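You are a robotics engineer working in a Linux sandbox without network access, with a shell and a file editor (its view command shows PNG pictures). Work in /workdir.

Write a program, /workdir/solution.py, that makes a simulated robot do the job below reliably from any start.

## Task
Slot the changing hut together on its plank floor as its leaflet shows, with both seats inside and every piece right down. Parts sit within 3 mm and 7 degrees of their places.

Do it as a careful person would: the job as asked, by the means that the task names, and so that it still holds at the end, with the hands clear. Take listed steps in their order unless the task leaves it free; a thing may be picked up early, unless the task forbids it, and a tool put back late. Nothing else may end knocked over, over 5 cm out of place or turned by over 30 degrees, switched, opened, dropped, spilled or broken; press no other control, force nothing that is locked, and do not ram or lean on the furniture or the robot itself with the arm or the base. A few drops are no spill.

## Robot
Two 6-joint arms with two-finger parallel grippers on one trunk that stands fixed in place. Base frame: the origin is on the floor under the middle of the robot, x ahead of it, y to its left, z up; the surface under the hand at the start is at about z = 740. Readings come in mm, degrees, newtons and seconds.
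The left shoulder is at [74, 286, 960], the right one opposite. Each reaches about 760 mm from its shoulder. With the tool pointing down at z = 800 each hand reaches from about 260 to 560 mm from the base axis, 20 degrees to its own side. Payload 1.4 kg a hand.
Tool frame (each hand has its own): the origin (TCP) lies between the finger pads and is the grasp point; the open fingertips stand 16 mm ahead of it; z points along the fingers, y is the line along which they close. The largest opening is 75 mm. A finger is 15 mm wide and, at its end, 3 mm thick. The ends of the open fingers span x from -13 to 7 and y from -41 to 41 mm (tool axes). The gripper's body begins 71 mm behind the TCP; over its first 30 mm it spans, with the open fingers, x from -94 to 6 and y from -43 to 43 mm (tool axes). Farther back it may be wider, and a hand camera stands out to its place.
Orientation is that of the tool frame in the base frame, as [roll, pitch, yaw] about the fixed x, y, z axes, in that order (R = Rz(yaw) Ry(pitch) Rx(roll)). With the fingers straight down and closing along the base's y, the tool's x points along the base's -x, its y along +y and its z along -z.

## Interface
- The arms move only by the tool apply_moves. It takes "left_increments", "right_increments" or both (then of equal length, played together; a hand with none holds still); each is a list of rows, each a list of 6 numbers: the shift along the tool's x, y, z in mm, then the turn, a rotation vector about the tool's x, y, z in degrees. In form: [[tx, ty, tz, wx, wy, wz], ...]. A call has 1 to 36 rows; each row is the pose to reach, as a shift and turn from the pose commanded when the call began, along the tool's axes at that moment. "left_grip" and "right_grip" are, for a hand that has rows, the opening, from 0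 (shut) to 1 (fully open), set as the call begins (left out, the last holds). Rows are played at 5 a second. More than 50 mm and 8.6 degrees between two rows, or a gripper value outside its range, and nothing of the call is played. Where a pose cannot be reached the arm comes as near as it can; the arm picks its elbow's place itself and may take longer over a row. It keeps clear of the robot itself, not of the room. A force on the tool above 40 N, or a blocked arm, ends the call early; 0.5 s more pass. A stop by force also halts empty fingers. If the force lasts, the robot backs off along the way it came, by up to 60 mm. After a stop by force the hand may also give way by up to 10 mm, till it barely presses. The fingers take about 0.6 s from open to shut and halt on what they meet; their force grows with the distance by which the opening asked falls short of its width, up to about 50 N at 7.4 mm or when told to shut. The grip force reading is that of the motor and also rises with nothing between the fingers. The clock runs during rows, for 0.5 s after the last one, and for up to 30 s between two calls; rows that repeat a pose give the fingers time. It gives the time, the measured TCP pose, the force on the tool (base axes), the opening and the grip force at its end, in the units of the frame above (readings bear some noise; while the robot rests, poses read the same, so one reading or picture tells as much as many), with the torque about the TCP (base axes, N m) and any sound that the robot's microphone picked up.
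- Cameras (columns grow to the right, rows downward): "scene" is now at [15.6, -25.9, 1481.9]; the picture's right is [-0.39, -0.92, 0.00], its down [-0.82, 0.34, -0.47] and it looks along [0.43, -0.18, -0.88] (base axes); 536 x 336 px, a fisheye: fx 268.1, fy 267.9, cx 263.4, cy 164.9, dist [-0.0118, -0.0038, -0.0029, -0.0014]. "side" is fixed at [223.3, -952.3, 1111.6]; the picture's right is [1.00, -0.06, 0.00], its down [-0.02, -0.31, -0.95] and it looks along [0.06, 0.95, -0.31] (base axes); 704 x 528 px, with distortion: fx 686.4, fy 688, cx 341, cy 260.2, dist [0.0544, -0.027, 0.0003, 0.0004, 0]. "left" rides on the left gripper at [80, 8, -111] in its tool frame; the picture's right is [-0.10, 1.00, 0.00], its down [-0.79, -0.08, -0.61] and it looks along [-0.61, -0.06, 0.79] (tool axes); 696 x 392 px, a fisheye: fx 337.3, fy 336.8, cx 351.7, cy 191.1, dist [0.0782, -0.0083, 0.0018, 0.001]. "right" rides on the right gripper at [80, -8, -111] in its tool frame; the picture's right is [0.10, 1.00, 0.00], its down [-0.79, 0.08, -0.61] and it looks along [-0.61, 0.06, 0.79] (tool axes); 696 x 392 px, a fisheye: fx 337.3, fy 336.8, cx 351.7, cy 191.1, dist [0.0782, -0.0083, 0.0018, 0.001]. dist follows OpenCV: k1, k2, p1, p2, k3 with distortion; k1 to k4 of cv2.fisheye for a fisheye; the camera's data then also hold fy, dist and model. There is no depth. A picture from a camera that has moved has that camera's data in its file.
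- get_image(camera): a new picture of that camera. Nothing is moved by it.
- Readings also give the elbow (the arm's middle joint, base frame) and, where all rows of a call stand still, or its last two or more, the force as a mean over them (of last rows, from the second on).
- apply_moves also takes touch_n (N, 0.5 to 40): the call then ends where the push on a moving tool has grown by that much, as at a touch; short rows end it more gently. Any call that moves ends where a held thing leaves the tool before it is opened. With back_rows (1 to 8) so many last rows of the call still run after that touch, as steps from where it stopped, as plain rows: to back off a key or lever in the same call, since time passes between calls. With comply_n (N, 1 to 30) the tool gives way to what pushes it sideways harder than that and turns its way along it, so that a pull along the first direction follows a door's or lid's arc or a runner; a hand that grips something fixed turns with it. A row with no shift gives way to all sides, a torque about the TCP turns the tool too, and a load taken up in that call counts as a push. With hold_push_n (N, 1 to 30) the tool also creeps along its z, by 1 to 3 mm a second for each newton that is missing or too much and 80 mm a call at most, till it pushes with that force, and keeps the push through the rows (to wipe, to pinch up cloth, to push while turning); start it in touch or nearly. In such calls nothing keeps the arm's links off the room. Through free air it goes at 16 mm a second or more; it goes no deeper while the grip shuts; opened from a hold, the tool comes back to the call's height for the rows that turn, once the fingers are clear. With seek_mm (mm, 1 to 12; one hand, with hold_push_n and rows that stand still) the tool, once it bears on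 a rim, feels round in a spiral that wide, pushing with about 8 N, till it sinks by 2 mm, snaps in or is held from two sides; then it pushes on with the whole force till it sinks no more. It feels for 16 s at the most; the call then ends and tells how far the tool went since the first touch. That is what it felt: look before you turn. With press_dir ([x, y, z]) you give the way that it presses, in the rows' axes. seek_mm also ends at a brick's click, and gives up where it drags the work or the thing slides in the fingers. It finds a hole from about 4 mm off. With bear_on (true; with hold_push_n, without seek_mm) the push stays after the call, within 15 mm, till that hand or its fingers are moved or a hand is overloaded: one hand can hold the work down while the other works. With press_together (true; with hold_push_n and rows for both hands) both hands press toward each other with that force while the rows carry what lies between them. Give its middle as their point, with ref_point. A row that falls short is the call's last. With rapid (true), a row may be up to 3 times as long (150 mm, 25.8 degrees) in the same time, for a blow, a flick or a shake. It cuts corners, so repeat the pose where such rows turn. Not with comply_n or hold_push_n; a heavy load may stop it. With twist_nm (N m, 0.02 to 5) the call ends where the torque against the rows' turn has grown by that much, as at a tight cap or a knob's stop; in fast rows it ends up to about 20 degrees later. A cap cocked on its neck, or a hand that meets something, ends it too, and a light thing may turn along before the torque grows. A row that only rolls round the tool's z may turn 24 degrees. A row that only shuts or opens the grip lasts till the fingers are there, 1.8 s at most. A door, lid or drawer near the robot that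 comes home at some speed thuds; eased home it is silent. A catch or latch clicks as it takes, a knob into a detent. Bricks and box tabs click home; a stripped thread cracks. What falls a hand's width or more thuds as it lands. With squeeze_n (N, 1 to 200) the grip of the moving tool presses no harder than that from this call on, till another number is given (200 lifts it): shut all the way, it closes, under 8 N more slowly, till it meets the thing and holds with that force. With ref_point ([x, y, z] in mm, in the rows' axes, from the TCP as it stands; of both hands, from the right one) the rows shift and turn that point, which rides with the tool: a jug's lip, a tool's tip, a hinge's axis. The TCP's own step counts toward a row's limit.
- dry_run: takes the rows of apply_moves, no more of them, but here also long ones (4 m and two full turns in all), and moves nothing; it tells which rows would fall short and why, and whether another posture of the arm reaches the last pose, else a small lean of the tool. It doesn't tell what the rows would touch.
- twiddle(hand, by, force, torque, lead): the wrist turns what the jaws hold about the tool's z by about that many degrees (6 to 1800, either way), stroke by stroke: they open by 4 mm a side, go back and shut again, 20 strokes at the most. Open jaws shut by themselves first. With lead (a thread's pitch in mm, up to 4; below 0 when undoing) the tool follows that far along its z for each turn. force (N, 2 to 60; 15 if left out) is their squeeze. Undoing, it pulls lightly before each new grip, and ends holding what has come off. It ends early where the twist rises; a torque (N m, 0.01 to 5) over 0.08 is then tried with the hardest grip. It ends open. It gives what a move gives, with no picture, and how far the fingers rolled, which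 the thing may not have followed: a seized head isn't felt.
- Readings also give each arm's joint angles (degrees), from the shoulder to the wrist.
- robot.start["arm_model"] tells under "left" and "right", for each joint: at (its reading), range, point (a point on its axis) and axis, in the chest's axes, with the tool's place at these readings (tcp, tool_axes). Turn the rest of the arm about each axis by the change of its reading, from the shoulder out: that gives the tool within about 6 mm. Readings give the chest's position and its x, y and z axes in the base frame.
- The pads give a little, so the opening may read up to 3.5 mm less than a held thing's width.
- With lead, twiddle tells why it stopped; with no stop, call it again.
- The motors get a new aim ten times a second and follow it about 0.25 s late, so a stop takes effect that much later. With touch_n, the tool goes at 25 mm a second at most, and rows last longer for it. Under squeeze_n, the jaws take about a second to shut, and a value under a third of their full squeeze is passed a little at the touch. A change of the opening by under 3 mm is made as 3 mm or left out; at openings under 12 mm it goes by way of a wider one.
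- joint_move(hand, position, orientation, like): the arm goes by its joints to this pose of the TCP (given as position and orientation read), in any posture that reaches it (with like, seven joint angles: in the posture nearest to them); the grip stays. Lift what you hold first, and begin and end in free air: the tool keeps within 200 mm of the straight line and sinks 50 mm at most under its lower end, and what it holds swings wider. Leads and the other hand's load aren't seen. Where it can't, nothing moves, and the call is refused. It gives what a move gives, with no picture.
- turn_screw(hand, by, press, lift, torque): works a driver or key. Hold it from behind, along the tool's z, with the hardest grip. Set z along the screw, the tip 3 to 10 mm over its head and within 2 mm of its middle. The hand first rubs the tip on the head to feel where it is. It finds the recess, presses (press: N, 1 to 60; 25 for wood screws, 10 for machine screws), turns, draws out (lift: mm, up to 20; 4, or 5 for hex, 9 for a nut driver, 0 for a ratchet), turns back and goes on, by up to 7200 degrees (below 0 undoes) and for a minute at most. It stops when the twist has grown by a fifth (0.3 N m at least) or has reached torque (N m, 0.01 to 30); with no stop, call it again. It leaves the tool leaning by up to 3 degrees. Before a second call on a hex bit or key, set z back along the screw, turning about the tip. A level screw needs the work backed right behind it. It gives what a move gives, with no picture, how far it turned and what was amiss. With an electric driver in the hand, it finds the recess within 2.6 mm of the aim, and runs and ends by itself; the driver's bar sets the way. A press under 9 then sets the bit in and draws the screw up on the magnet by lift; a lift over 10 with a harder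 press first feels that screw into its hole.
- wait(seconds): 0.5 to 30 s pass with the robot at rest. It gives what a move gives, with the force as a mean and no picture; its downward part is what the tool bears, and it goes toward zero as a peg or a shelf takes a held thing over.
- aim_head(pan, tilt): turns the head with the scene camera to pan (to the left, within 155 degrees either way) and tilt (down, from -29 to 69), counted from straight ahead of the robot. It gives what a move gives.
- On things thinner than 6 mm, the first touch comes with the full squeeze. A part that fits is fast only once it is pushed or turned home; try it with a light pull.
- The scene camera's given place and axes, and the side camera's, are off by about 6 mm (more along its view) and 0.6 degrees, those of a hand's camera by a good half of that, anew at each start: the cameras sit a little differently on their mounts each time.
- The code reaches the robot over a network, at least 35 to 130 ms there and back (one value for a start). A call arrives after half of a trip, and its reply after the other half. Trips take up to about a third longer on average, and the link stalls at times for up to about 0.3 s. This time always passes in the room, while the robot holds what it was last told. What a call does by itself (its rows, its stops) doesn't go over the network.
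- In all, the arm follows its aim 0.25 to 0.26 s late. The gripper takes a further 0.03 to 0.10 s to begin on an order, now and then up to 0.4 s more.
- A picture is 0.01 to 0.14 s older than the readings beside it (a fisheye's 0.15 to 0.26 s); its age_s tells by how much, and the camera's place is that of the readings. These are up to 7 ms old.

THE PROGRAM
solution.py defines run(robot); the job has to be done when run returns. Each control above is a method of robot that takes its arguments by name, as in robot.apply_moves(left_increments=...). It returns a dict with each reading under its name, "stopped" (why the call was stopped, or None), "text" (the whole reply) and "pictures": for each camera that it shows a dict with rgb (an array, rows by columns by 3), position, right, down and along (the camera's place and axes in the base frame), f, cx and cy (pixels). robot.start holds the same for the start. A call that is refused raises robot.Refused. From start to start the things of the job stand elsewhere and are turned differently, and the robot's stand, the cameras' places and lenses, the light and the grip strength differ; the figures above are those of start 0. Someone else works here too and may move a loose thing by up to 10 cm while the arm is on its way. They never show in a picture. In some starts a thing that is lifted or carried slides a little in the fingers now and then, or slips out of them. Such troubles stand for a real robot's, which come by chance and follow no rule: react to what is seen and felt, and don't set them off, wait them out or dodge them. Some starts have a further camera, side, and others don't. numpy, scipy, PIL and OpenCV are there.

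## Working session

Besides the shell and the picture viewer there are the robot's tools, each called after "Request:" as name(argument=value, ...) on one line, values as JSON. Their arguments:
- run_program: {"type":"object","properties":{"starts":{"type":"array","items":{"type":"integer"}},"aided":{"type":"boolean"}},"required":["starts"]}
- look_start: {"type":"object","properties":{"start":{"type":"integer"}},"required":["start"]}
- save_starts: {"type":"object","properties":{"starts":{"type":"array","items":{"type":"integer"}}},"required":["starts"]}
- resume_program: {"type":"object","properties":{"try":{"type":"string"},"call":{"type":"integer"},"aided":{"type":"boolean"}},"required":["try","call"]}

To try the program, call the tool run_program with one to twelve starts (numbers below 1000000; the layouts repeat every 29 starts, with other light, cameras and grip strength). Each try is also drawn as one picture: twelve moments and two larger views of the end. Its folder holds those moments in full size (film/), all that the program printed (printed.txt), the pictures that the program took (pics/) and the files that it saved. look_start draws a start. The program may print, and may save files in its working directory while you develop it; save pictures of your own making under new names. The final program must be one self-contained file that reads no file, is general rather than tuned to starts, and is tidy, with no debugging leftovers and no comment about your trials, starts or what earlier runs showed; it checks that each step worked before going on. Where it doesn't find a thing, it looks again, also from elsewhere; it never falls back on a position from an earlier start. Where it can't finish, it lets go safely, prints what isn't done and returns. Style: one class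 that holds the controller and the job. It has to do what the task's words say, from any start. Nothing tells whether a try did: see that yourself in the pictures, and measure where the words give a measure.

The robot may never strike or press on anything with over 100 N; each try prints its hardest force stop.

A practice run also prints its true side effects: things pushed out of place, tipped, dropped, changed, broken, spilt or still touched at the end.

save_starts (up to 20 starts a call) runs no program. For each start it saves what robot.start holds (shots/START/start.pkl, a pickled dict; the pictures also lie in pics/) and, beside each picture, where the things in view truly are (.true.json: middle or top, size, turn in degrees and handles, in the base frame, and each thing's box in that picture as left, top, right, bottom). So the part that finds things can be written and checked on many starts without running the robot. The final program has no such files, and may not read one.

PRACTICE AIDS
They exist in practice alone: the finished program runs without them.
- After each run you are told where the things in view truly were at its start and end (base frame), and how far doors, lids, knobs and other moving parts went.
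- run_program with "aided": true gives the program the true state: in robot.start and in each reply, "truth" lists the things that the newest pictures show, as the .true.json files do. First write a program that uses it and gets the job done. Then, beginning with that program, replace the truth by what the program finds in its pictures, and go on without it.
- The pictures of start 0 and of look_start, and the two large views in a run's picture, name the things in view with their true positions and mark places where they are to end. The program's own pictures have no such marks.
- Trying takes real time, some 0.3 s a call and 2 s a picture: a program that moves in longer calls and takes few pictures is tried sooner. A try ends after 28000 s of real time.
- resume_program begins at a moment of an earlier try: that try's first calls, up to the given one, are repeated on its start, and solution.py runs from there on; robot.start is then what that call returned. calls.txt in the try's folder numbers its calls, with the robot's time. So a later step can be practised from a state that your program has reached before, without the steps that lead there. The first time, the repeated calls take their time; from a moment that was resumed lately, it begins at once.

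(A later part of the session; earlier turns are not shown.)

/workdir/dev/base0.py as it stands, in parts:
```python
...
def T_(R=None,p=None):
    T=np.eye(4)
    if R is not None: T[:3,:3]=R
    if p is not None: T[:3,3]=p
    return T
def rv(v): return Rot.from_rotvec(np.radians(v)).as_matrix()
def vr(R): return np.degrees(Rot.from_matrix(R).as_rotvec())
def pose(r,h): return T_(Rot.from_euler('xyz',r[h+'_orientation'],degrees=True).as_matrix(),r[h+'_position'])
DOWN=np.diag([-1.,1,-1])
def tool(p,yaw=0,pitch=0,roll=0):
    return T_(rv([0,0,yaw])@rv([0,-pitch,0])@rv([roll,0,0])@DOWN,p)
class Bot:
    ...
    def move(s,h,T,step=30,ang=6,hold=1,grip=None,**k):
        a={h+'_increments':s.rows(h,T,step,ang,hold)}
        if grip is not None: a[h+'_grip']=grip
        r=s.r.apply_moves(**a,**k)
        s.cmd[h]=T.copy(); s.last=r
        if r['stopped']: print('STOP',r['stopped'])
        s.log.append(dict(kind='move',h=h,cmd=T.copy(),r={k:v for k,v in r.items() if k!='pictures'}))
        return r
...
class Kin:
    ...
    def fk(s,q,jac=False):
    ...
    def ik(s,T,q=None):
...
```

Request:
run_program(starts=[15], aided=true)

```text
start 15: the program ran to its end; ended at 99 s after 78 calls; force stops 0; side effects: none; picture: runs/004_start15/film.png
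truly, at the start (base frame, mm): cabin seat middle [216.0, -116.0, 760.0], turned 113.0 degrees; cabin seat middle [190.0, -243.0, 760.0], turned 16.0 degrees; striped gable middle [420.0, 190.0, 809.0], turned 0.0 degrees; striped gable middle [420.0, 240.0, 809.0], turned 0.0 degrees; striped gable middle [420.0, 290.0, 809.0], turned 0.0 degrees; plain cabin wall middle [475.0, -225.0, 787.0], turned -90.0 degrees; doorway wall middle [428.0, -225.0, 787.0], turned -90.0 degrees; pink cabin door middle [305.0, 190.0, 783.0], turned 0.0 degrees; purple cabin door middle [305.0, 240.0, 783.0], turned 0.0 degrees; picket fence middle [225.0, 200.0, 772.0], turned -90.0 degrees; picket fence middle [225.0, 290.0, 772.0], turned -90.0 degrees; cabin roof middle [322.0, -225.0, 776.0], turned -90.0 degrees; pennant flag middle [305.0, 325.0, 779.0], turned 90.0 degrees; plank floor middle [360.0, 20.0, 754.0], turned -90.0 degrees; hut work board middle [340.0, 20.0, 750.0], turned -90.0 degrees; changing hut leaflet middle [630.0, -30.0, 873.0], turned -85.0 degrees
truly, at the end (base frame, mm): cabin seat middle [216.0, -116.0, 760.0], turned 113.0 degrees; cabin seat middle [190.0, -243.0, 760.0], turned 16.0 degrees; striped gable middle [420.0, 190.0, 809.0], turned 0.0 degrees; striped gable middle [420.0, 240.0, 809.0], turned 0.0 degrees; striped gable middle [420.0, 290.0, 809.0], turned 0.0 degrees; plain cabin wall middle [475.0, -225.0, 787.0], turned -90.0 degrees; doorway wall middle [428.0, -225.0, 787.0], turned -90.0 degrees; pink cabin door middle [305.0, 190.0, 783.0], turned 0.0 degrees; purple cabin door middle [305.0, 240.0, 783.0], turned 0.0 degrees; picket fence middle [225.0, 200.0, 772.0], turned -90.0 degrees; picket fence middle [225.0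, 290.0, 772.0], turned -90.0 degrees; cabin roof middle [322.0, -225.0, 776.0], turned -90.0 degrees; pennant flag middle [305.0, 325.0, 779.0], turned 90.0 degrees; hut work board middle [340.0, 20.0, 750.0], turned -90.0 degrees; plank floor middle [360.0, 20.0, 754.0], turned -90.0 degrees; tower staircase middle [475.0, -500.0, 775.0], turned -90.0 degrees
skip floor {'pitch': -10} [365.45  28.   893.11] [40.95 72.22 11.34 88.   83.45 40.62] 37.08436880635787
skip floor {'pitch': -12} [423.92  28.   814.06] [36.53 86.45  2.   88.   82.79 36.57] 8.475492441185464
skip floor {'pitch': -12} [427.39 -12.   794.36] [32.89 86.64  6.56 88.   83.5  32.46] 7.773875538370021
skip floor {'pitch': -12} [427.39  68.   794.36] [39.48 88.84  2.   88.   82.26 39.98] 14.712751380741338
skip2 floor {'pitch': -15}
skip floor {'pitch': -15} [329.05  78.   792.88] [46.82 79.5  22.72 88.   79.12 45.84] 0.4926528022626684
floor {'pitch': 25} [333.14  28.   831.61] [333.0, 29.1, 838.0]
skip2 floor {'yaw': 80, 'pitch': 0}
floor {'yaw': 80, 'pitch': 10} [313.97   1.85 806.51] [314.1, 3.8, 815.5]
gable {'yaw': 90, 'pitch': 40} [412.   146.04 867.29] [411.4, 147.6, 877.0]
gable {'yaw': 80, 'pitch': 40} [409.09 174.19 873.2 ] [409.3, 174.6, 886.7]
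door {'yaw': 85, 'pitch': 35} [295.86 177.37 829.55] [295.7, 180.3, 838.5]
wall {'pitch': 35} [ 381.08 -217.    861.33] [380.6, -215.9, 867.0]
wall {'pitch': 15} [ 454.62 -217.    873.2 ] [454.4, -215.5, 881.4]
skip wall {'pitch': -15} [ 472.95 -217.    872.51] [ 9.44 71.31 17.55 88.   87.55  9.19] 91.26424782220488
roof {'pitch': -15} [ 342.52 -217.    882.36] [344.1, -220.3, 888.3]
roof {'yaw': 80, 'pitch': 30} [ 304.32 -279.21  867.47] [305.0, -280.7, 871.2]
seat {'yaw': 30, 'pitch': 10} [ 218.91 -105.09  810.75] [219.4, -103.8, 815.0]
OOR seat
seat {'yaw': 90, 'pitch': 25} [ 208.   -120.91  811.15] [202.8, -125.1, 870.8]
rack {'pitch': -10} [343.37 242.   902.89] [344.6, 243.1, 908.7]
rack {'pitch': -15} [296.61 242.   812.74] [295.1, 243.0, 821.4]
OOR fence
fence {'pitch': 15} [228.69 242.   826.26] [228.6, 241.0, 902.6]
flag {'pitch': 30} [303.7  317.   824.38] [303.7, 319.0, 899.1]
flag {'yaw': -80, 'pitch': 30} [295.53 332.65 830.53] [295.0, 333.4, 905.6]
gable {'yaw': -90, 'pitch': 40} [412.   333.96 872.29] [391.9, 340.8, 949.0]
gable {'pitch': 0} [417.59 232.   904.98] [399.7, 233.0, 973.2]
```

```bash
cd /workdir/runs/004_start15 && python3 -c "
import pickle,cv2,numpy as np
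L=pickle.load(open('log.pkl','rb'))
ims=[]
for i,e in enumerate(L):
    if e['kind']=='move':
        t=e['r']['text'].split('\n')
        for x in t:
            if 'reach' in x: print(i,x, e['cmd'][:3,3])
    elif e['cam']!='scene':
        im=e['pic']['rgb'][::-1,::-1,::-1].copy(); cv2.putText(im,'%d %s'%(i,e['tag']),(5,20),0,0.7,(0,255,255),2); ims.append(im)
print(len(ims))
while len(ims)%6: ims.append(ims[0]*0)
for k in range(len(ims)//6):
    cv2.imwrite('/tmp/m%d.png'%k,np.vstack([np.hstack(ims[k*6+i*2:k*6+i*2+2]) for i in range(3)]))
"
```

```text
45 right hand out of reach, approached as far as the arm can: row 3 (row 3: the arm would meet the robot's body; short by 22.0 mm and 0.0 degrees) [ 208.         -120.91487926  811.14901779]
59 left hand out of reach, approached as far as the arm can: row 1 (row 1: the arm would meet the robot's body; short by 18.0 mm and 0.0 degrees) [228.69442617 242.         826.2557936 ]
70 left hand out of reach, approached as far as the arm can: row 4 (row 4: joint 4 at its end (1 is at the shoulder); short by 19.0 mm and 3.0 degrees) [412.         333.95653845 905.        ]
77 left hand out of reach, approached as far as the arm can: row 2 (row 2: joint 4 at its end (1 is at the shoulder); short by 9.0 mm and 0.0 degrees) [417.58654945 232.         944.980448  ]
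18
```

View /tmp/m0.png

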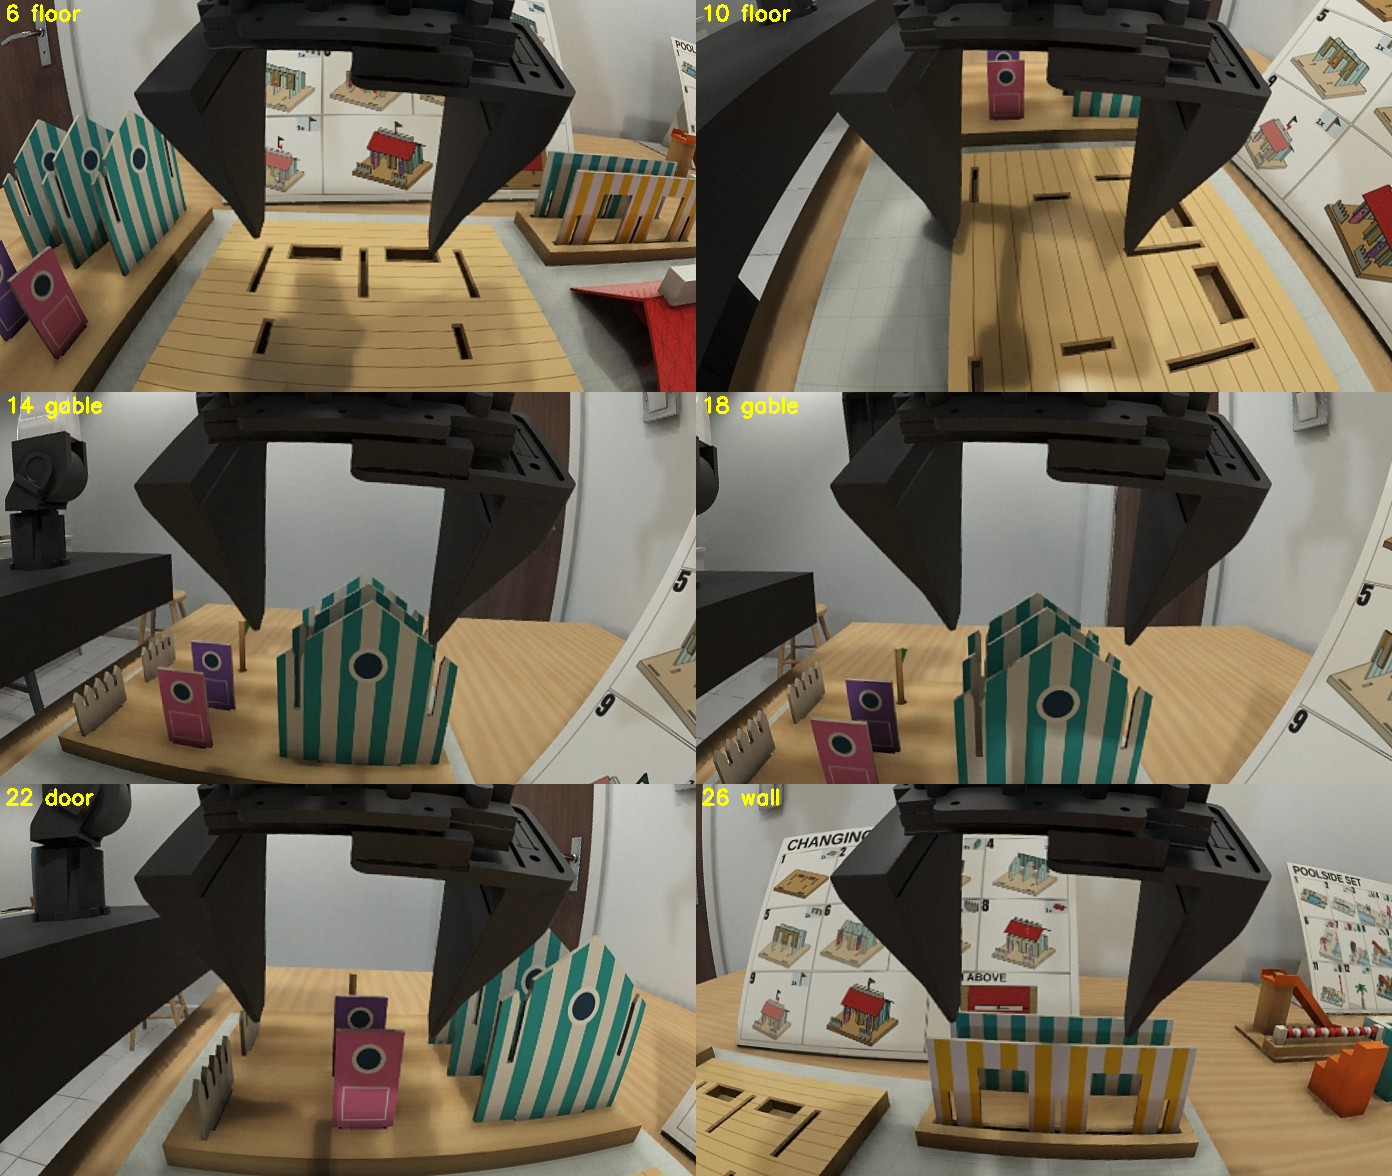

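View /tmp/m1.png

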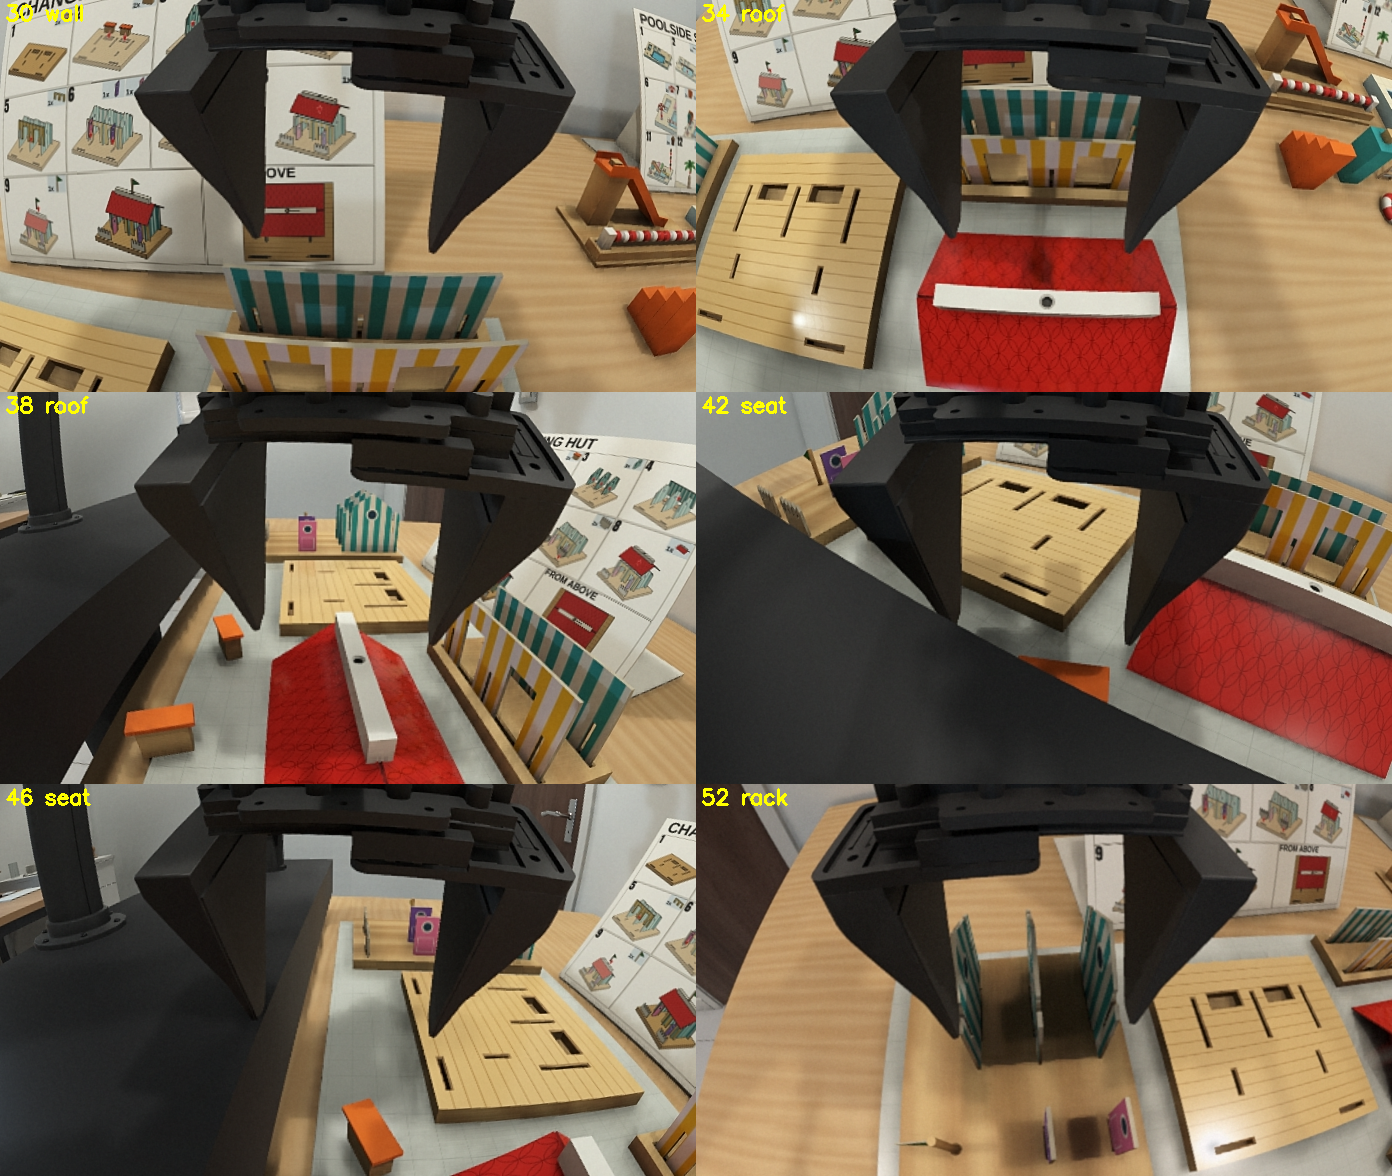

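View /tmp/m2.png

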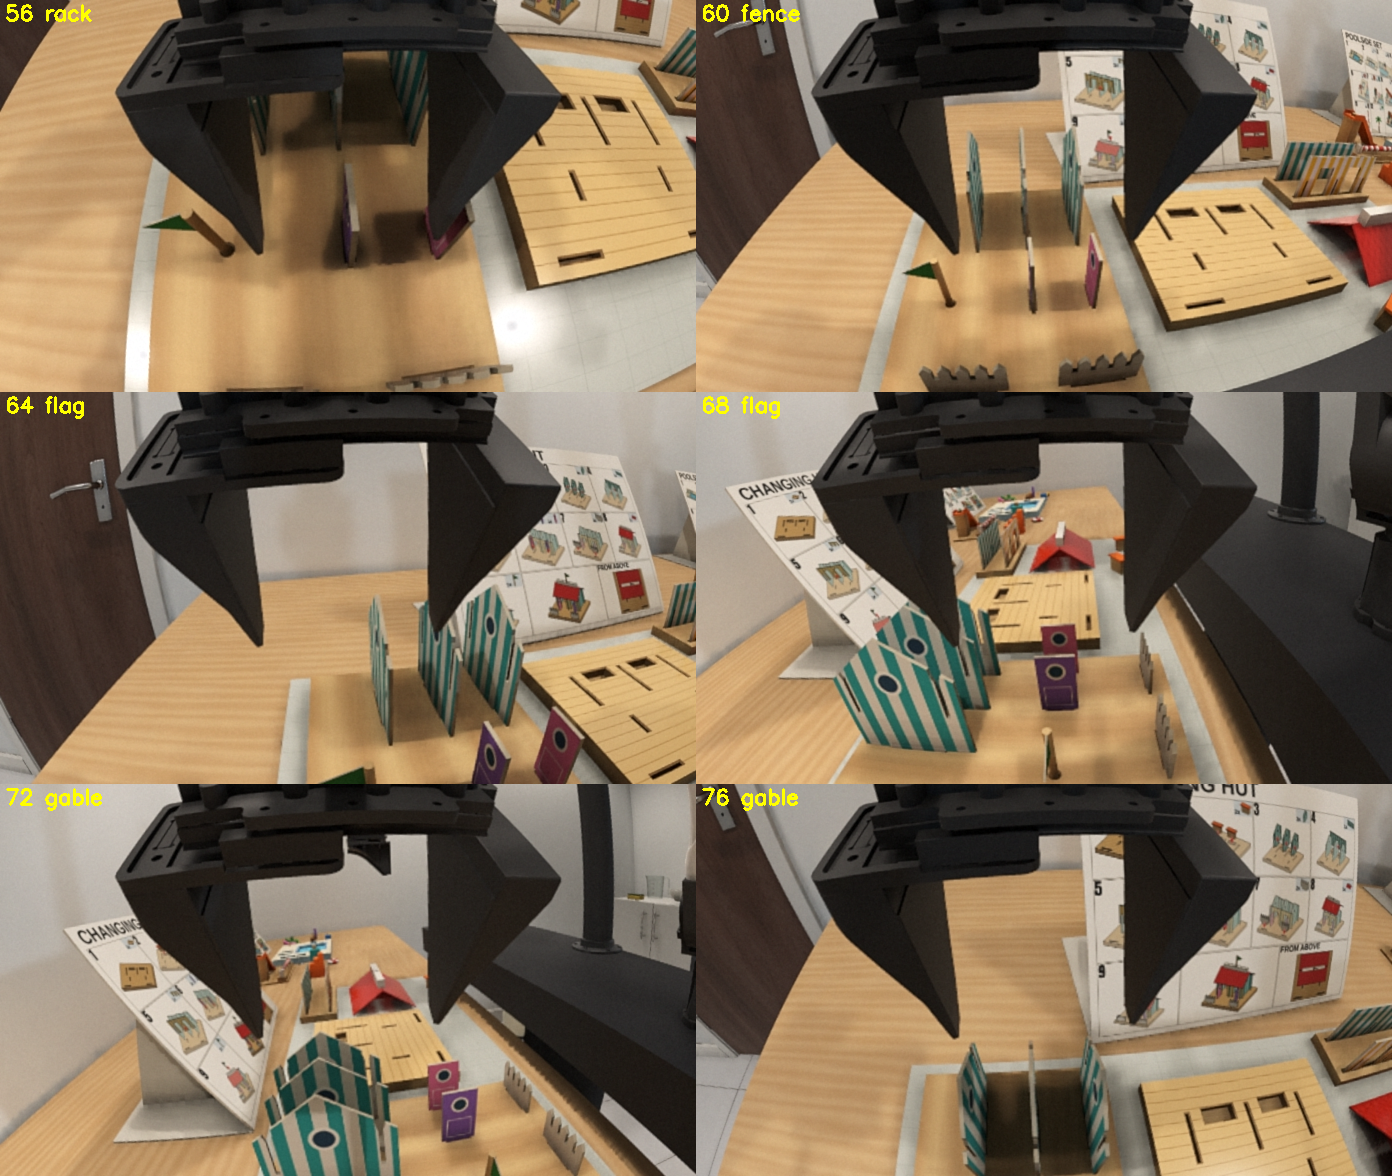

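```bash
cd /workdir && cat > dev/camlib.py <<'EOF'
exec(open('/workdir/dev/base0.py').read())
from scipy.optimize import least_squares
from scipy.ndimage import map_coordinates
def camT(p):
    u,_,v=np.linalg.svd(np.array([p['right'],p['down'],p['along']]).T)
    return T_(u@v,p['position'])
def proj(p,C,X):
    Y=(np.asarray(X,float)-C[:3,3])@C[:3,:3]
    k=p['dist']
    if p['model']=='fisheye':
        r=np.hypot(Y[...,0],Y[...,1])+1e-9; t=np.arctan2(r,Y[...,2]); t2=t*t
        s=t*(1+t2*(k[0]+t2*(k[1]+t2*(k[2]+t2*k[3]))))/r
        return np.stack([p['cx']+p['f']*s*Y[...,0],p['cy']+p['fy']*s*Y[...,1]],-1)
    x=Y[...,0]/Y[...,2];y=Y[...,1]/Y[...,2];r2=x*x+y*y;s=1+r2*(k[0]+r2*(k[1]+r2*k[4]))
    return np.stack([p['cx']+p['f']*(x*s+2*k[2]*x*y+k[3]*(r2+2*x*x)),p['cy']+p['fy']*(y*s+k[2]*(r2+2*y*y)+2*k[3]*x*y)],-1)
def bump(C,d): 
    return T_(rv(d[3:])@C[:3,:3],C[:3,3]+d[:3])
def pnp(p,X,U,C=None):
    C=camT(p) if C is None else C
    r=least_squares(lambda d:np.r_[(proj(p,bump(C,d),X)-U).ravel(),d*0.01],np.zeros(6))
    print('pnp',r.x,r.fun[:-6].round(1))
    return bump(C,r.x)
def rect(p,C,o,a,b,ra,rb,s=6,grid=10):
    A=np.arange(ra[0],ra[1],1/s);B=np.arange(rb[1],rb[0],-1/s)
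    X=np.array(o)+A[None,:,None]*np.array(a)+B[:,None,None]*np.array(b)
    U=proj(p,C,X).astype('f4')
    im=cv2.remap(np.ascontiguousarray(p['rgb'][...,::-1]),U[...,0],U[...,1],cv2.INTER_CUBIC)
    if grid:
        for v in range(int(np.ceil(ra[0]/grid))*grid,int(ra[1]),grid):
            x=int(round((v-ra[0])*s)); cv2.putText(im,str(v),(x-10,10),0,0.35,(255,0,0),1)
            for w in range(int(np.ceil(rb[0]/grid))*grid,int(rb[1]),grid):
                y=int(round((rb[1]-w)*s)); cv2.drawMarker(im,(x,y),(255,0,0),0,5,1)
        for w in range(int(np.ceil(rb[0]/grid))*grid,int(rb[1]),grid):
            cv2.putText(im,str(w),(0,int((rb[1]-w)*s)+4),0,0.35,(255,0,0),1)
    return im
def zoom(p,box,s=4,flip=True,g=20):
    x0,y0,x1,y1=box
    im=cv2.resize(np.ascontiguousarray(p['rgb'][y0:y1,x0:x1,::-1]),None,fx=s,fy=s,interpolation=cv2.INTER_CUBIC)
    for x in range((x0+g-1)//g*g,x1,g):
        cv2.putText(im,str(x),(int((x-x0+.5)*s)-10,10),0,0.35,(255,0,0),1)
        for y in range((y0+g-1)//g*g,y1,g): cv2.drawMarker(im,(int((x-x0+.5)*s),int((y-y0+.5)*s)),(255,0,0),0,5,1)
    for y in range((y0+g-1)//g*g,y1,g): cv2.putText(im,str(y),(0,int((y-y0+.5)*s)+4),0,0.35,(255,0,0),1)
    return im
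EOF
cat > /tmp/t.py <<'EOF'
exec(open('/workdir/dev/camlib.py').read())
L=pickle.load(open('/workdir/runs/004_start15/log.pkl','rb'))
cv2.imwrite('/tmp/m.png',zoom(L[6]['pic'],(100,0,580,200),3.4))
EOF
python3 /tmp/t.py
```

```text
(no output)
```

View /tmp/m.png

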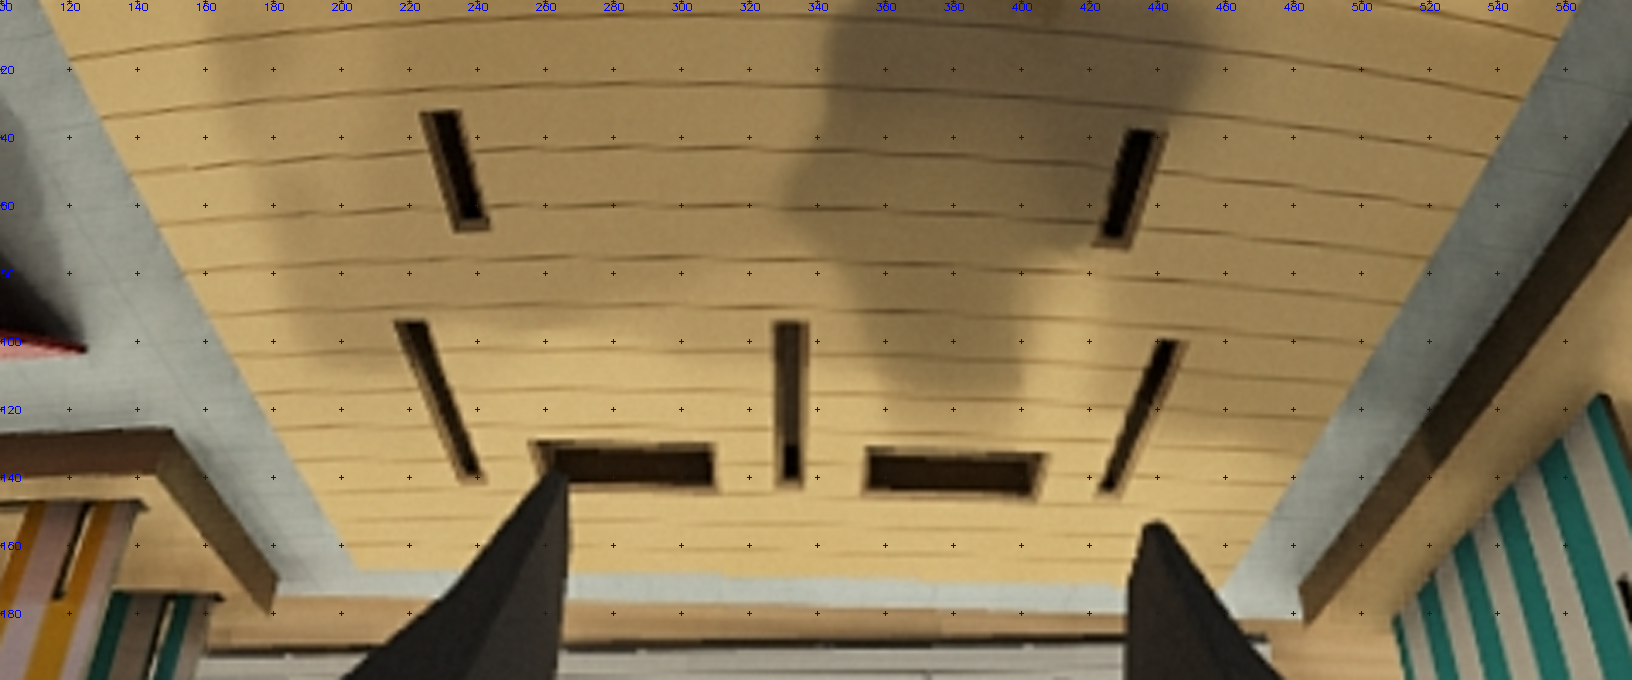

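```bash
cd /workdir && cat > /tmp/t.py <<'EOF'
exec(open('/workdir/dev/camlib.py').read())
L=pickle.load(open('/workdir/runs/004_start15/log.pkl','rb'))
cv2.imwrite('/tmp/m.png',np.vstack([zoom(L[52]['pic'],(0,0,520,250),3),zoom(L[56]['pic'],(0,0,520,250),3)]))
EOF
python3 /tmp/t.py
```

```text
(no output)
```

View /tmp/m.png

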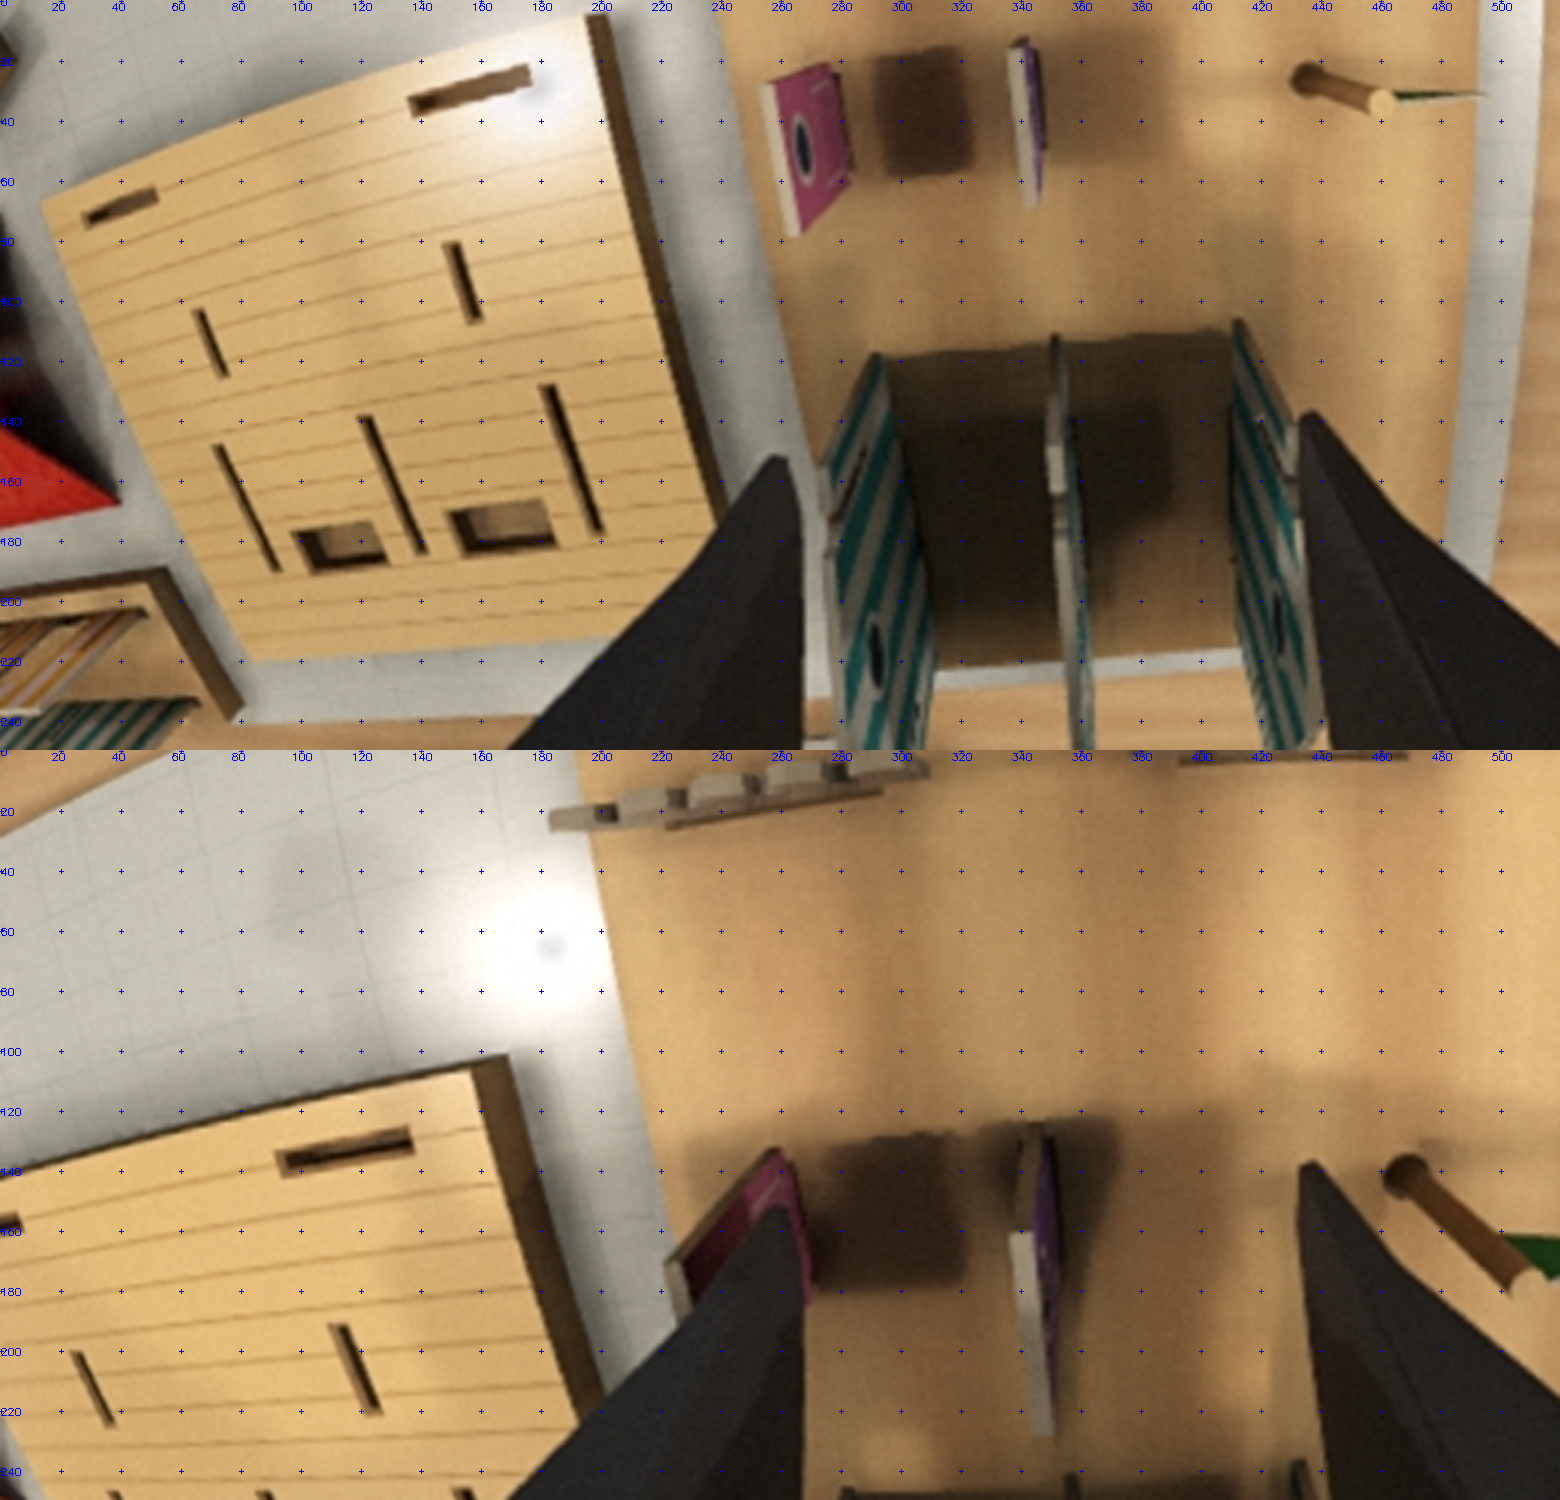

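```bash
cd /workdir && cat > /tmp/t.py <<'EOF'
exec(open('/workdir/dev/camlib.py').read())
L=pickle.load(open('/workdir/runs/004_start15/log.pkl','rb'))
F=np.array([360,20,762.])
p=L[52]['pic']
X=np.array([[-95,110,0],[-95,-110,0],[95,-110,0],[-95,110,-16],[-71,170,54],[-39,170,54],[-71,220,54],[-39,220,54],[8,170,0],[8,220,0],[8,270,0]])+F
U=np.array([[194.5,5],[13,67],[84,219.5],[201.5,4.5],[256,28],[264,78],[338,16],[343,68],[292,117],[351,111],[412,106]])
C=pnp(p,X,U)
cv2.imwrite('/tmp/m.png',rect(p,C,F,[0,-1,0],[1,0,0],(-350,200),(-130,150),3))
EOF
python3 /tmp/t.py
```

```text
pnp [-5.91 -2.21 -5.76  0.08 -4.08  0.32] [-0.2 -0.4  0.3  0.2  0.   0.6  1.  -1.  -0.7 -0.1  0.9  0.  -0.5  0.3  0.3  0.4 -0.9  0.2 -0.  -0.1 -0.2 -0.1]
```

View /tmp/m.png

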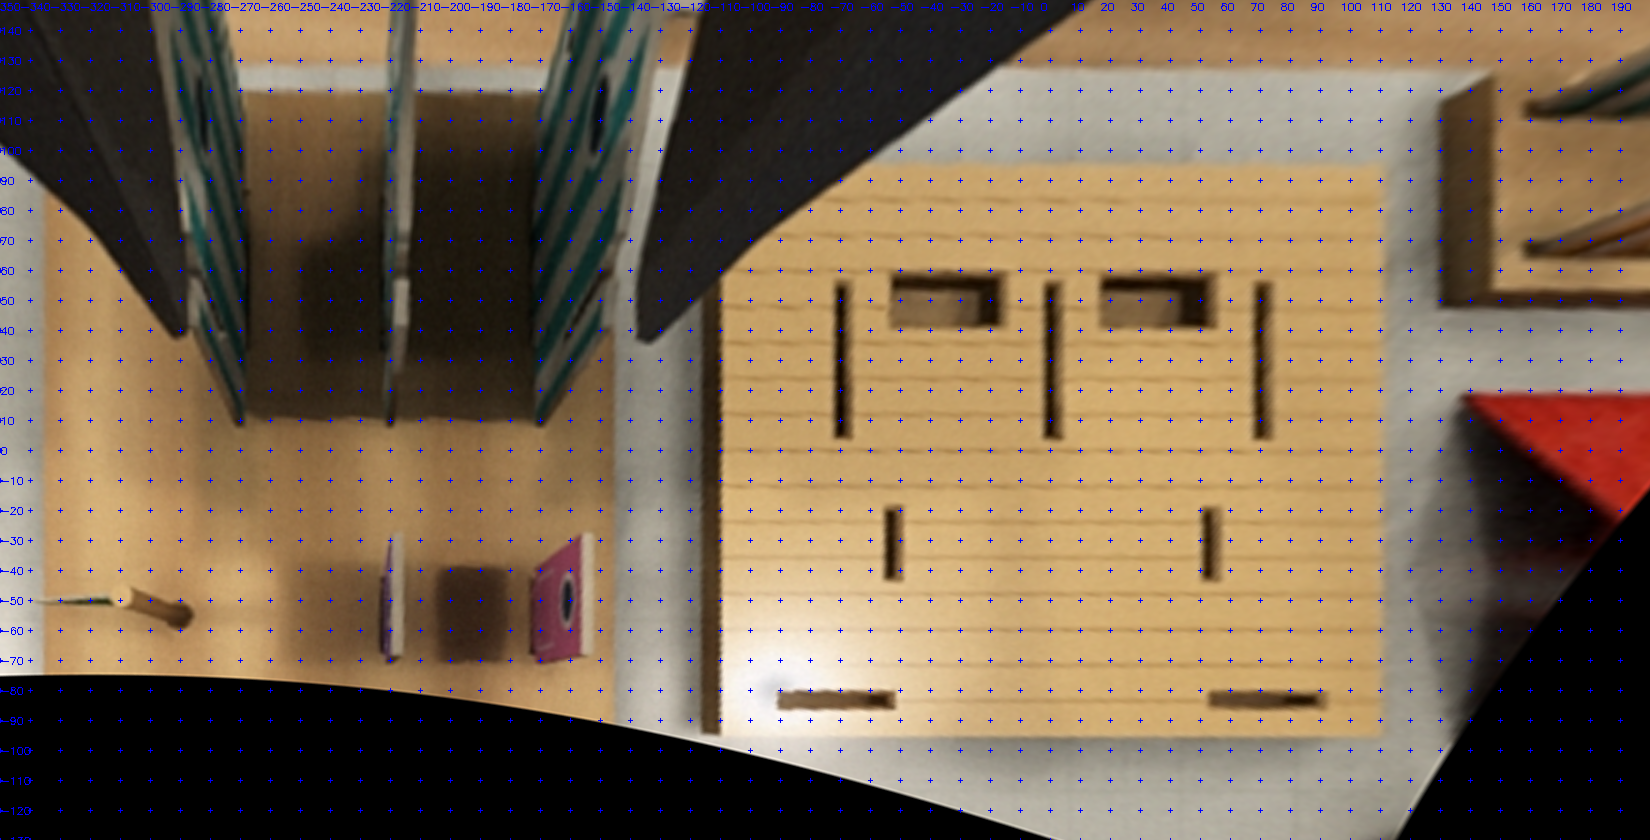

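```bash
cd /workdir && cat > dev/e3.py <<'EOF'
def run(robot):
    b=Bot(robot); K={h:Kin(robot.start,h) for h in('left','right')}
    b.move('left',tool([250,400,980]))
    h='right'; k=K[h]
    out=[]
    def rec(tag,qc,r):
        out.append((tag,np.array(qc),np.array(r[h+'_joint angles'])[J],pose(r,h),np.array(r[h+'_wrist_force']),r['time']))
    for T in (tool([350,-60,900],pitch=10),tool([480,-120,930],pitch=30)):
        q0,e=k.ik(T); r=b.move(h,T,hold=2); rec('start',q0,r)
        for i in range(2): rec('wait',q0,robot.wait(seconds=2))
        seq=np.r_[np.arange(0,3.01,.3),np.arange(2.7,-3.01,-.3),np.arange(-2.7,0.01,.3)]
        for sg in (np.array([1,1,-1,1,1,1.]),np.array([1,1,1,-1,-1,1.])):
            for d in seq:
                q=q0+d*sg
                r=b.move(h,k.fk(q),hold=0); rec('step',q,r)
            rec('wait',q,robot.wait(seconds=2))
    pickle.dump(out,open('out.pkl','wb'))
EOF
cat dev/base0.py dev/e3.py > solution.py
cat > dev/plot.py <<'EOF'
import numpy as np, cv2
def plot(series,W=520,H=330,title=''):
    im=np.full((H,W,3),255,np.uint8)
    xs=np.concatenate([np.asarray(s[0],float) for s in series]);ys=np.concatenate([np.asarray(s[1],float) for s in series])
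    x0,x1,y0,y1=xs.min(),xs.max()+1e-9,ys.min(),ys.max()+1e-9
    f=lambda x,y:(int(45+(x-x0)/(x1-x0)*(W-55)),int(H-22-(y-y0)/(y1-y0)*(H-42)))
    for t in np.linspace(0,1,5):
        y=y0+t*(y1-y0);cv2.line(im,f(x0,y),f(x1,y),(220,220,220));cv2.putText(im,'%.2f'%y,(0,f(x0,y)[1]+4),0,.36,(0,0,0))
        x=x0+t*(x1-x0);cv2.line(im,f(x,y0),f(x,y1),(220,220,220));cv2.putText(im,'%.2f'%x,(f(x,y0)[0]-22,H-5),0,.36,(0,0,0))
    cols=[(200,0,0),(0,0,220),(0,150,0),(0,140,220),(160,0,160),(120,120,0),(0,0,0),(128,128,255)]
    for i,s in enumerate(series):
        P=[f(x,y) for x,y in zip(s[0],s[1])];c=cols[i%8]
        for p in P: cv2.circle(im,p,2,c,-1)
        if len(s)<3: cv2.polylines(im,[np.array(P)],False,c,1)
    cv2.putText(im,title,(50,13),0,.45,(0,0,0))
    return im
def grid(ims,n):
    ims=list(ims)
    while len(ims)%n: ims.append(ims[0]*0)
    return np.vstack([np.hstack(ims[i:i+n]) for i in range(0,len(ims),n)])
EOF
```

```text
(no output)
```

Request:
run_program(starts=[15,25])

```text
start 15: the program ran to its end; ended at 154 s after 175 calls; force stops 0; side effects: none; picture: runs/005_start15/film.png
truly, at the start (base frame, mm): cabin seat middle [216.0, -116.0, 760.0], turned 113.0 degrees; cabin seat middle [190.0, -243.0, 760.0], turned 16.0 degrees; striped gable middle [420.0, 190.0, 809.0], turned 0.0 degrees; striped gable middle [420.0, 240.0, 809.0], turned 0.0 degrees; striped gable middle [420.0, 290.0, 809.0], turned 0.0 degrees; plain cabin wall middle [475.0, -225.0, 787.0], turned -90.0 degrees; doorway wall middle [428.0, -225.0, 787.0], turned -90.0 degrees; pink cabin door middle [305.0, 190.0, 783.0], turned 0.0 degrees; purple cabin door middle [305.0, 240.0, 783.0], turned 0.0 degrees; picket fence middle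 [225.0, 200.0, 772.0], turned -90.0 degrees; picket fence middle [225.0, 290.0, 772.0], turned -90.0 degrees; cabin roof middle [322.0, -225.0, 776.0], turned -90.0 degrees; pennant flag middle [305.0, 325.0, 779.0], turned 90.0 degrees; plank floor middle [360.0, 20.0, 754.0], turned -90.0 degrees; hut work board middle [340.0, 20.0, 750.0], turned -90.0 degrees; changing hut leaflet middle [630.0, -30.0, 873.0], turned -85.0 degrees
truly, at the end (base frame, mm): cabin seat middle [216.0, -116.0, 760.0], turned 113.0 degrees; cabin seat middle [190.0, -243.0, 760.0], turned 16.0 degrees; striped gable middle [420.0, 190.0, 809.0], turned 0.0 degrees; striped gable middle [420.0, 240.0, 809.0], turned 0.0 degrees; striped gable middle [420.0, 290.0, 809.0], turned 0.0 degrees; plain cabin wall middle [475.0, -225.0, 787.0], turned -90.0 degrees; doorway wall middle [428.0, -225.0, 787.0], turned -90.0 degrees; pink cabin door middle [305.0, 190.0, 783.0], turned 0.0 degrees; purple cabin door middle [305.0, 240.0, 783.0], turned 0.0 degrees; picket fence middle [225.0, 200.0, 772.0], turned -90.0 degrees; picket fence middle [225.0, 290.0, 772.0], turned -90.0 degrees; cabin roof middle [322.0, -225.0, 776.0], turned -90.0 degrees; pennant flag middle [305.0, 325.0, 779.0], turned 90.0 degrees; changing hut leaflet middle [630.0, -30.0, 873.0], turned -85.0 degrees; plank floor middle [360.0, 20.0, 754.0], turned -90.0 degrees; hut work board middle [340.0, 20.0, 750.0], turned -90.0 degrees

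start 25: the program ran to its end; ended at 155 s after 175 calls; force stops 0; side effects: none; picture: runs/005_start25/film.png
truly, at the start (base frame, mm): cabin seat middle [287.0, -145.0, 760.0], turned 93.0 degrees; cabin seat middle [266.0, -336.0, 760.0], turned -91.0 degrees; striped gable middle [470.0, 140.0, 809.0], turned 0.0 degrees; striped gable middle [470.0, 190.0, 809.0], turned 0.0 degrees; striped gable middle [470.0, 240.0, 809.0], turned 0.0 degrees; plain cabin wall middle [525.0, -275.0, 787.0], turned -90.0 degrees; doorway wall middle [478.0, -275.0, 787.0], turned -90.0 degrees; pink cabin door middle [355.0, 140.0, 783.0], turned 0.0 degrees; purple cabin door middle [355.0, 190.0, 783.0], turned 0.0 degrees; picket fence middle [275.0, 150.0, 772.0], turned -90.0 degrees; picket fence middle [275.0, 240.0, 772.0], turned -90.0 degrees; cabin roof middle [372.0, -275.0, 776.0], turned -90.0 degrees; pennant flag middle [355.0, 275.0, 779.0], turned 90.0 degrees; plank floor middle [410.0, -30.0, 754.0], turned -90.0 degrees; hut work board middle [390.0, -30.0, 750.0], turned -90.0 degrees; changing hut leaflet middle [714.0, 39.0, 873.0], turned -98.0 degrees
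truly, at the end (base frame, mm): cabin seat middle [287.0, -145.0, 760.0], turned 93.0 degrees; cabin seat middle [266.0, -336.0, 760.0], turned -91.0 degrees; striped gable middle [470.0, 140.0, 809.0], turned 0.0 degrees; striped gable middle [470.0, 190.0, 809.0], turned 0.0 degrees; striped gable middle [470.0, 240.0, 809.0], turned 0.0 degrees; plain cabin wall middle [525.0, -275.0, 787.0], turned -90.0 degrees; doorway wall middle [478.0, -275.0, 787.0], turned -90.0 degrees; pink cabin door middle [355.0, 140.0, 783.0], turned 0.0 degrees; purple cabin door middle [355.0, 190.0, 783.0], turned 0.0 degrees; picket fence middle [275.0, 150.0, 772.0], turned -90.0 degrees; picket fence middle [275.0, 240.0, 772.0], turned -90.0 degrees; cabin roof middle [372.0, -275.0, 776.0], turned -90.0 degrees; pennant flag middle [355.0, 275.0, 779.0], turned 90.0 degrees; plank floor middle [410.0, -30.0, 754.0], turned -90.0 degrees; hut work board middle [390.0, -30.0, 750.0], turned -90.0 degrees; changing hut leaflet middle [714.0, 39.0, 873.0], turned -98.0 degrees
```

```bash
cd /workdir && cat > /tmp/t.py <<'EOF'
exec(open('/workdir/dev/camlib.py').read())
exec(open('/workdir/dev/plot.py').read())
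ims=[]
O=[pickle.load(open('/workdir/runs/005_start%d/out.pkl'%s,'rb')) for s in(15,25)]
for o in O:
    for e in o:
        if e[0]!='step': print(e[0],e[2]-e[1],e[4],e[5])
for j in range(6):
    ser=[]
    for o in O:
        n=len(o)//2
        for part in(o[:n],o[n:]):
            qc=np.array([e[1][j] for e in part]);q=np.array([e[2][j] for e in part])
            ser.append((qc-qc[0],q-qc[0]))
    ims.append(plot(ser,title='joint %d'%j,H=420))
cv2.imwrite('/tmp/m.png',grid(ims,3))
EOF
python3 /tmp/t.py
```

```text
start [ 0.16 -0.65 -0.31  0.14 -0.67  0.38] [-0.9  0.5  1.6] 3.9
wait [ 0.06 -0.65 -0.31  0.04 -0.67  0.38] [-1.1  0.9  1.8] 6.5
wait [ 0.06 -0.65 -0.21  0.04 -0.67  0.38] [-1.   0.3  1.8] 9.1
wait [-0.34 -1.15  1.49 -1.06 -0.47 -0.52] [-4.4 -6.  -1.3] 43.4
wait [-0.54 -1.05 -0.51  0.44  0.43 -0.92] [ 0.  -0.1  2.4] 77.8
start [ 0.26 -1.    0.66  0.83 -0.5   0.52] [-6.3 -2.9 -1. ] 79.7
wait [ 0.16 -1.    0.56  0.83 -0.5   0.52] [-5.8 -2.  -0.4] 82.3
wait [ 0.16 -1.    0.56  0.83 -0.5   0.52] [-5.7 -2.5 -1.3] 84.9
wait [-0.34 -1.2   1.16 -0.77 -0.6  -0.78] [-7.1 -5.  -2.1] 119.9
wait [-0.24 -1.1  -0.54  0.53  0.5  -0.58] [ 0.2 -0.6  1.7] 154.0
start [-0.32 -1.15  0.03  0.3  -0.77 -0.3 ] [ 1.  -1.4  2.3] 4.4
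wait [-0.22 -1.05  0.03  0.2  -0.77 -0.3 ] [ 0.4 -2.1  2.2] 6.9
wait [-0.22 -1.05  0.03  0.2  -0.77 -0.3 ] [-1.1 -2.   2.5] 9.5
wait [-0.42 -1.35  1.23 -0.7  -0.47 -0.4 ] [-4.9 -6.1 -0.9] 43.9
wait [-0.32 -1.25 -0.27  0.2   0.63 -0.3 ] [ 0.  -1.6  1.9] 78.8
start [ 0.38 -1.39  1.59  0.39 -0.49  0.84] [-4.7 -1.5 -1.6] 80.7
wait [ 0.38 -1.39  1.59  0.39 -0.49  0.84] [-4.9 -1.2 -0.4] 83.3
wait [ 0.38 -1.39  1.59  0.29 -0.49  0.84] [-5.5 -1.5 -1.5] 85.8
wait [-0.32 -1.19  1.19 -0.91 -0.69 -0.26] [-6.2 -4.6 -2.1] 120.4
wait [-0.12 -1.09 -0.61  0.49  0.81 -0.36] [-0.4 -0.8  1.5] 154.9
```

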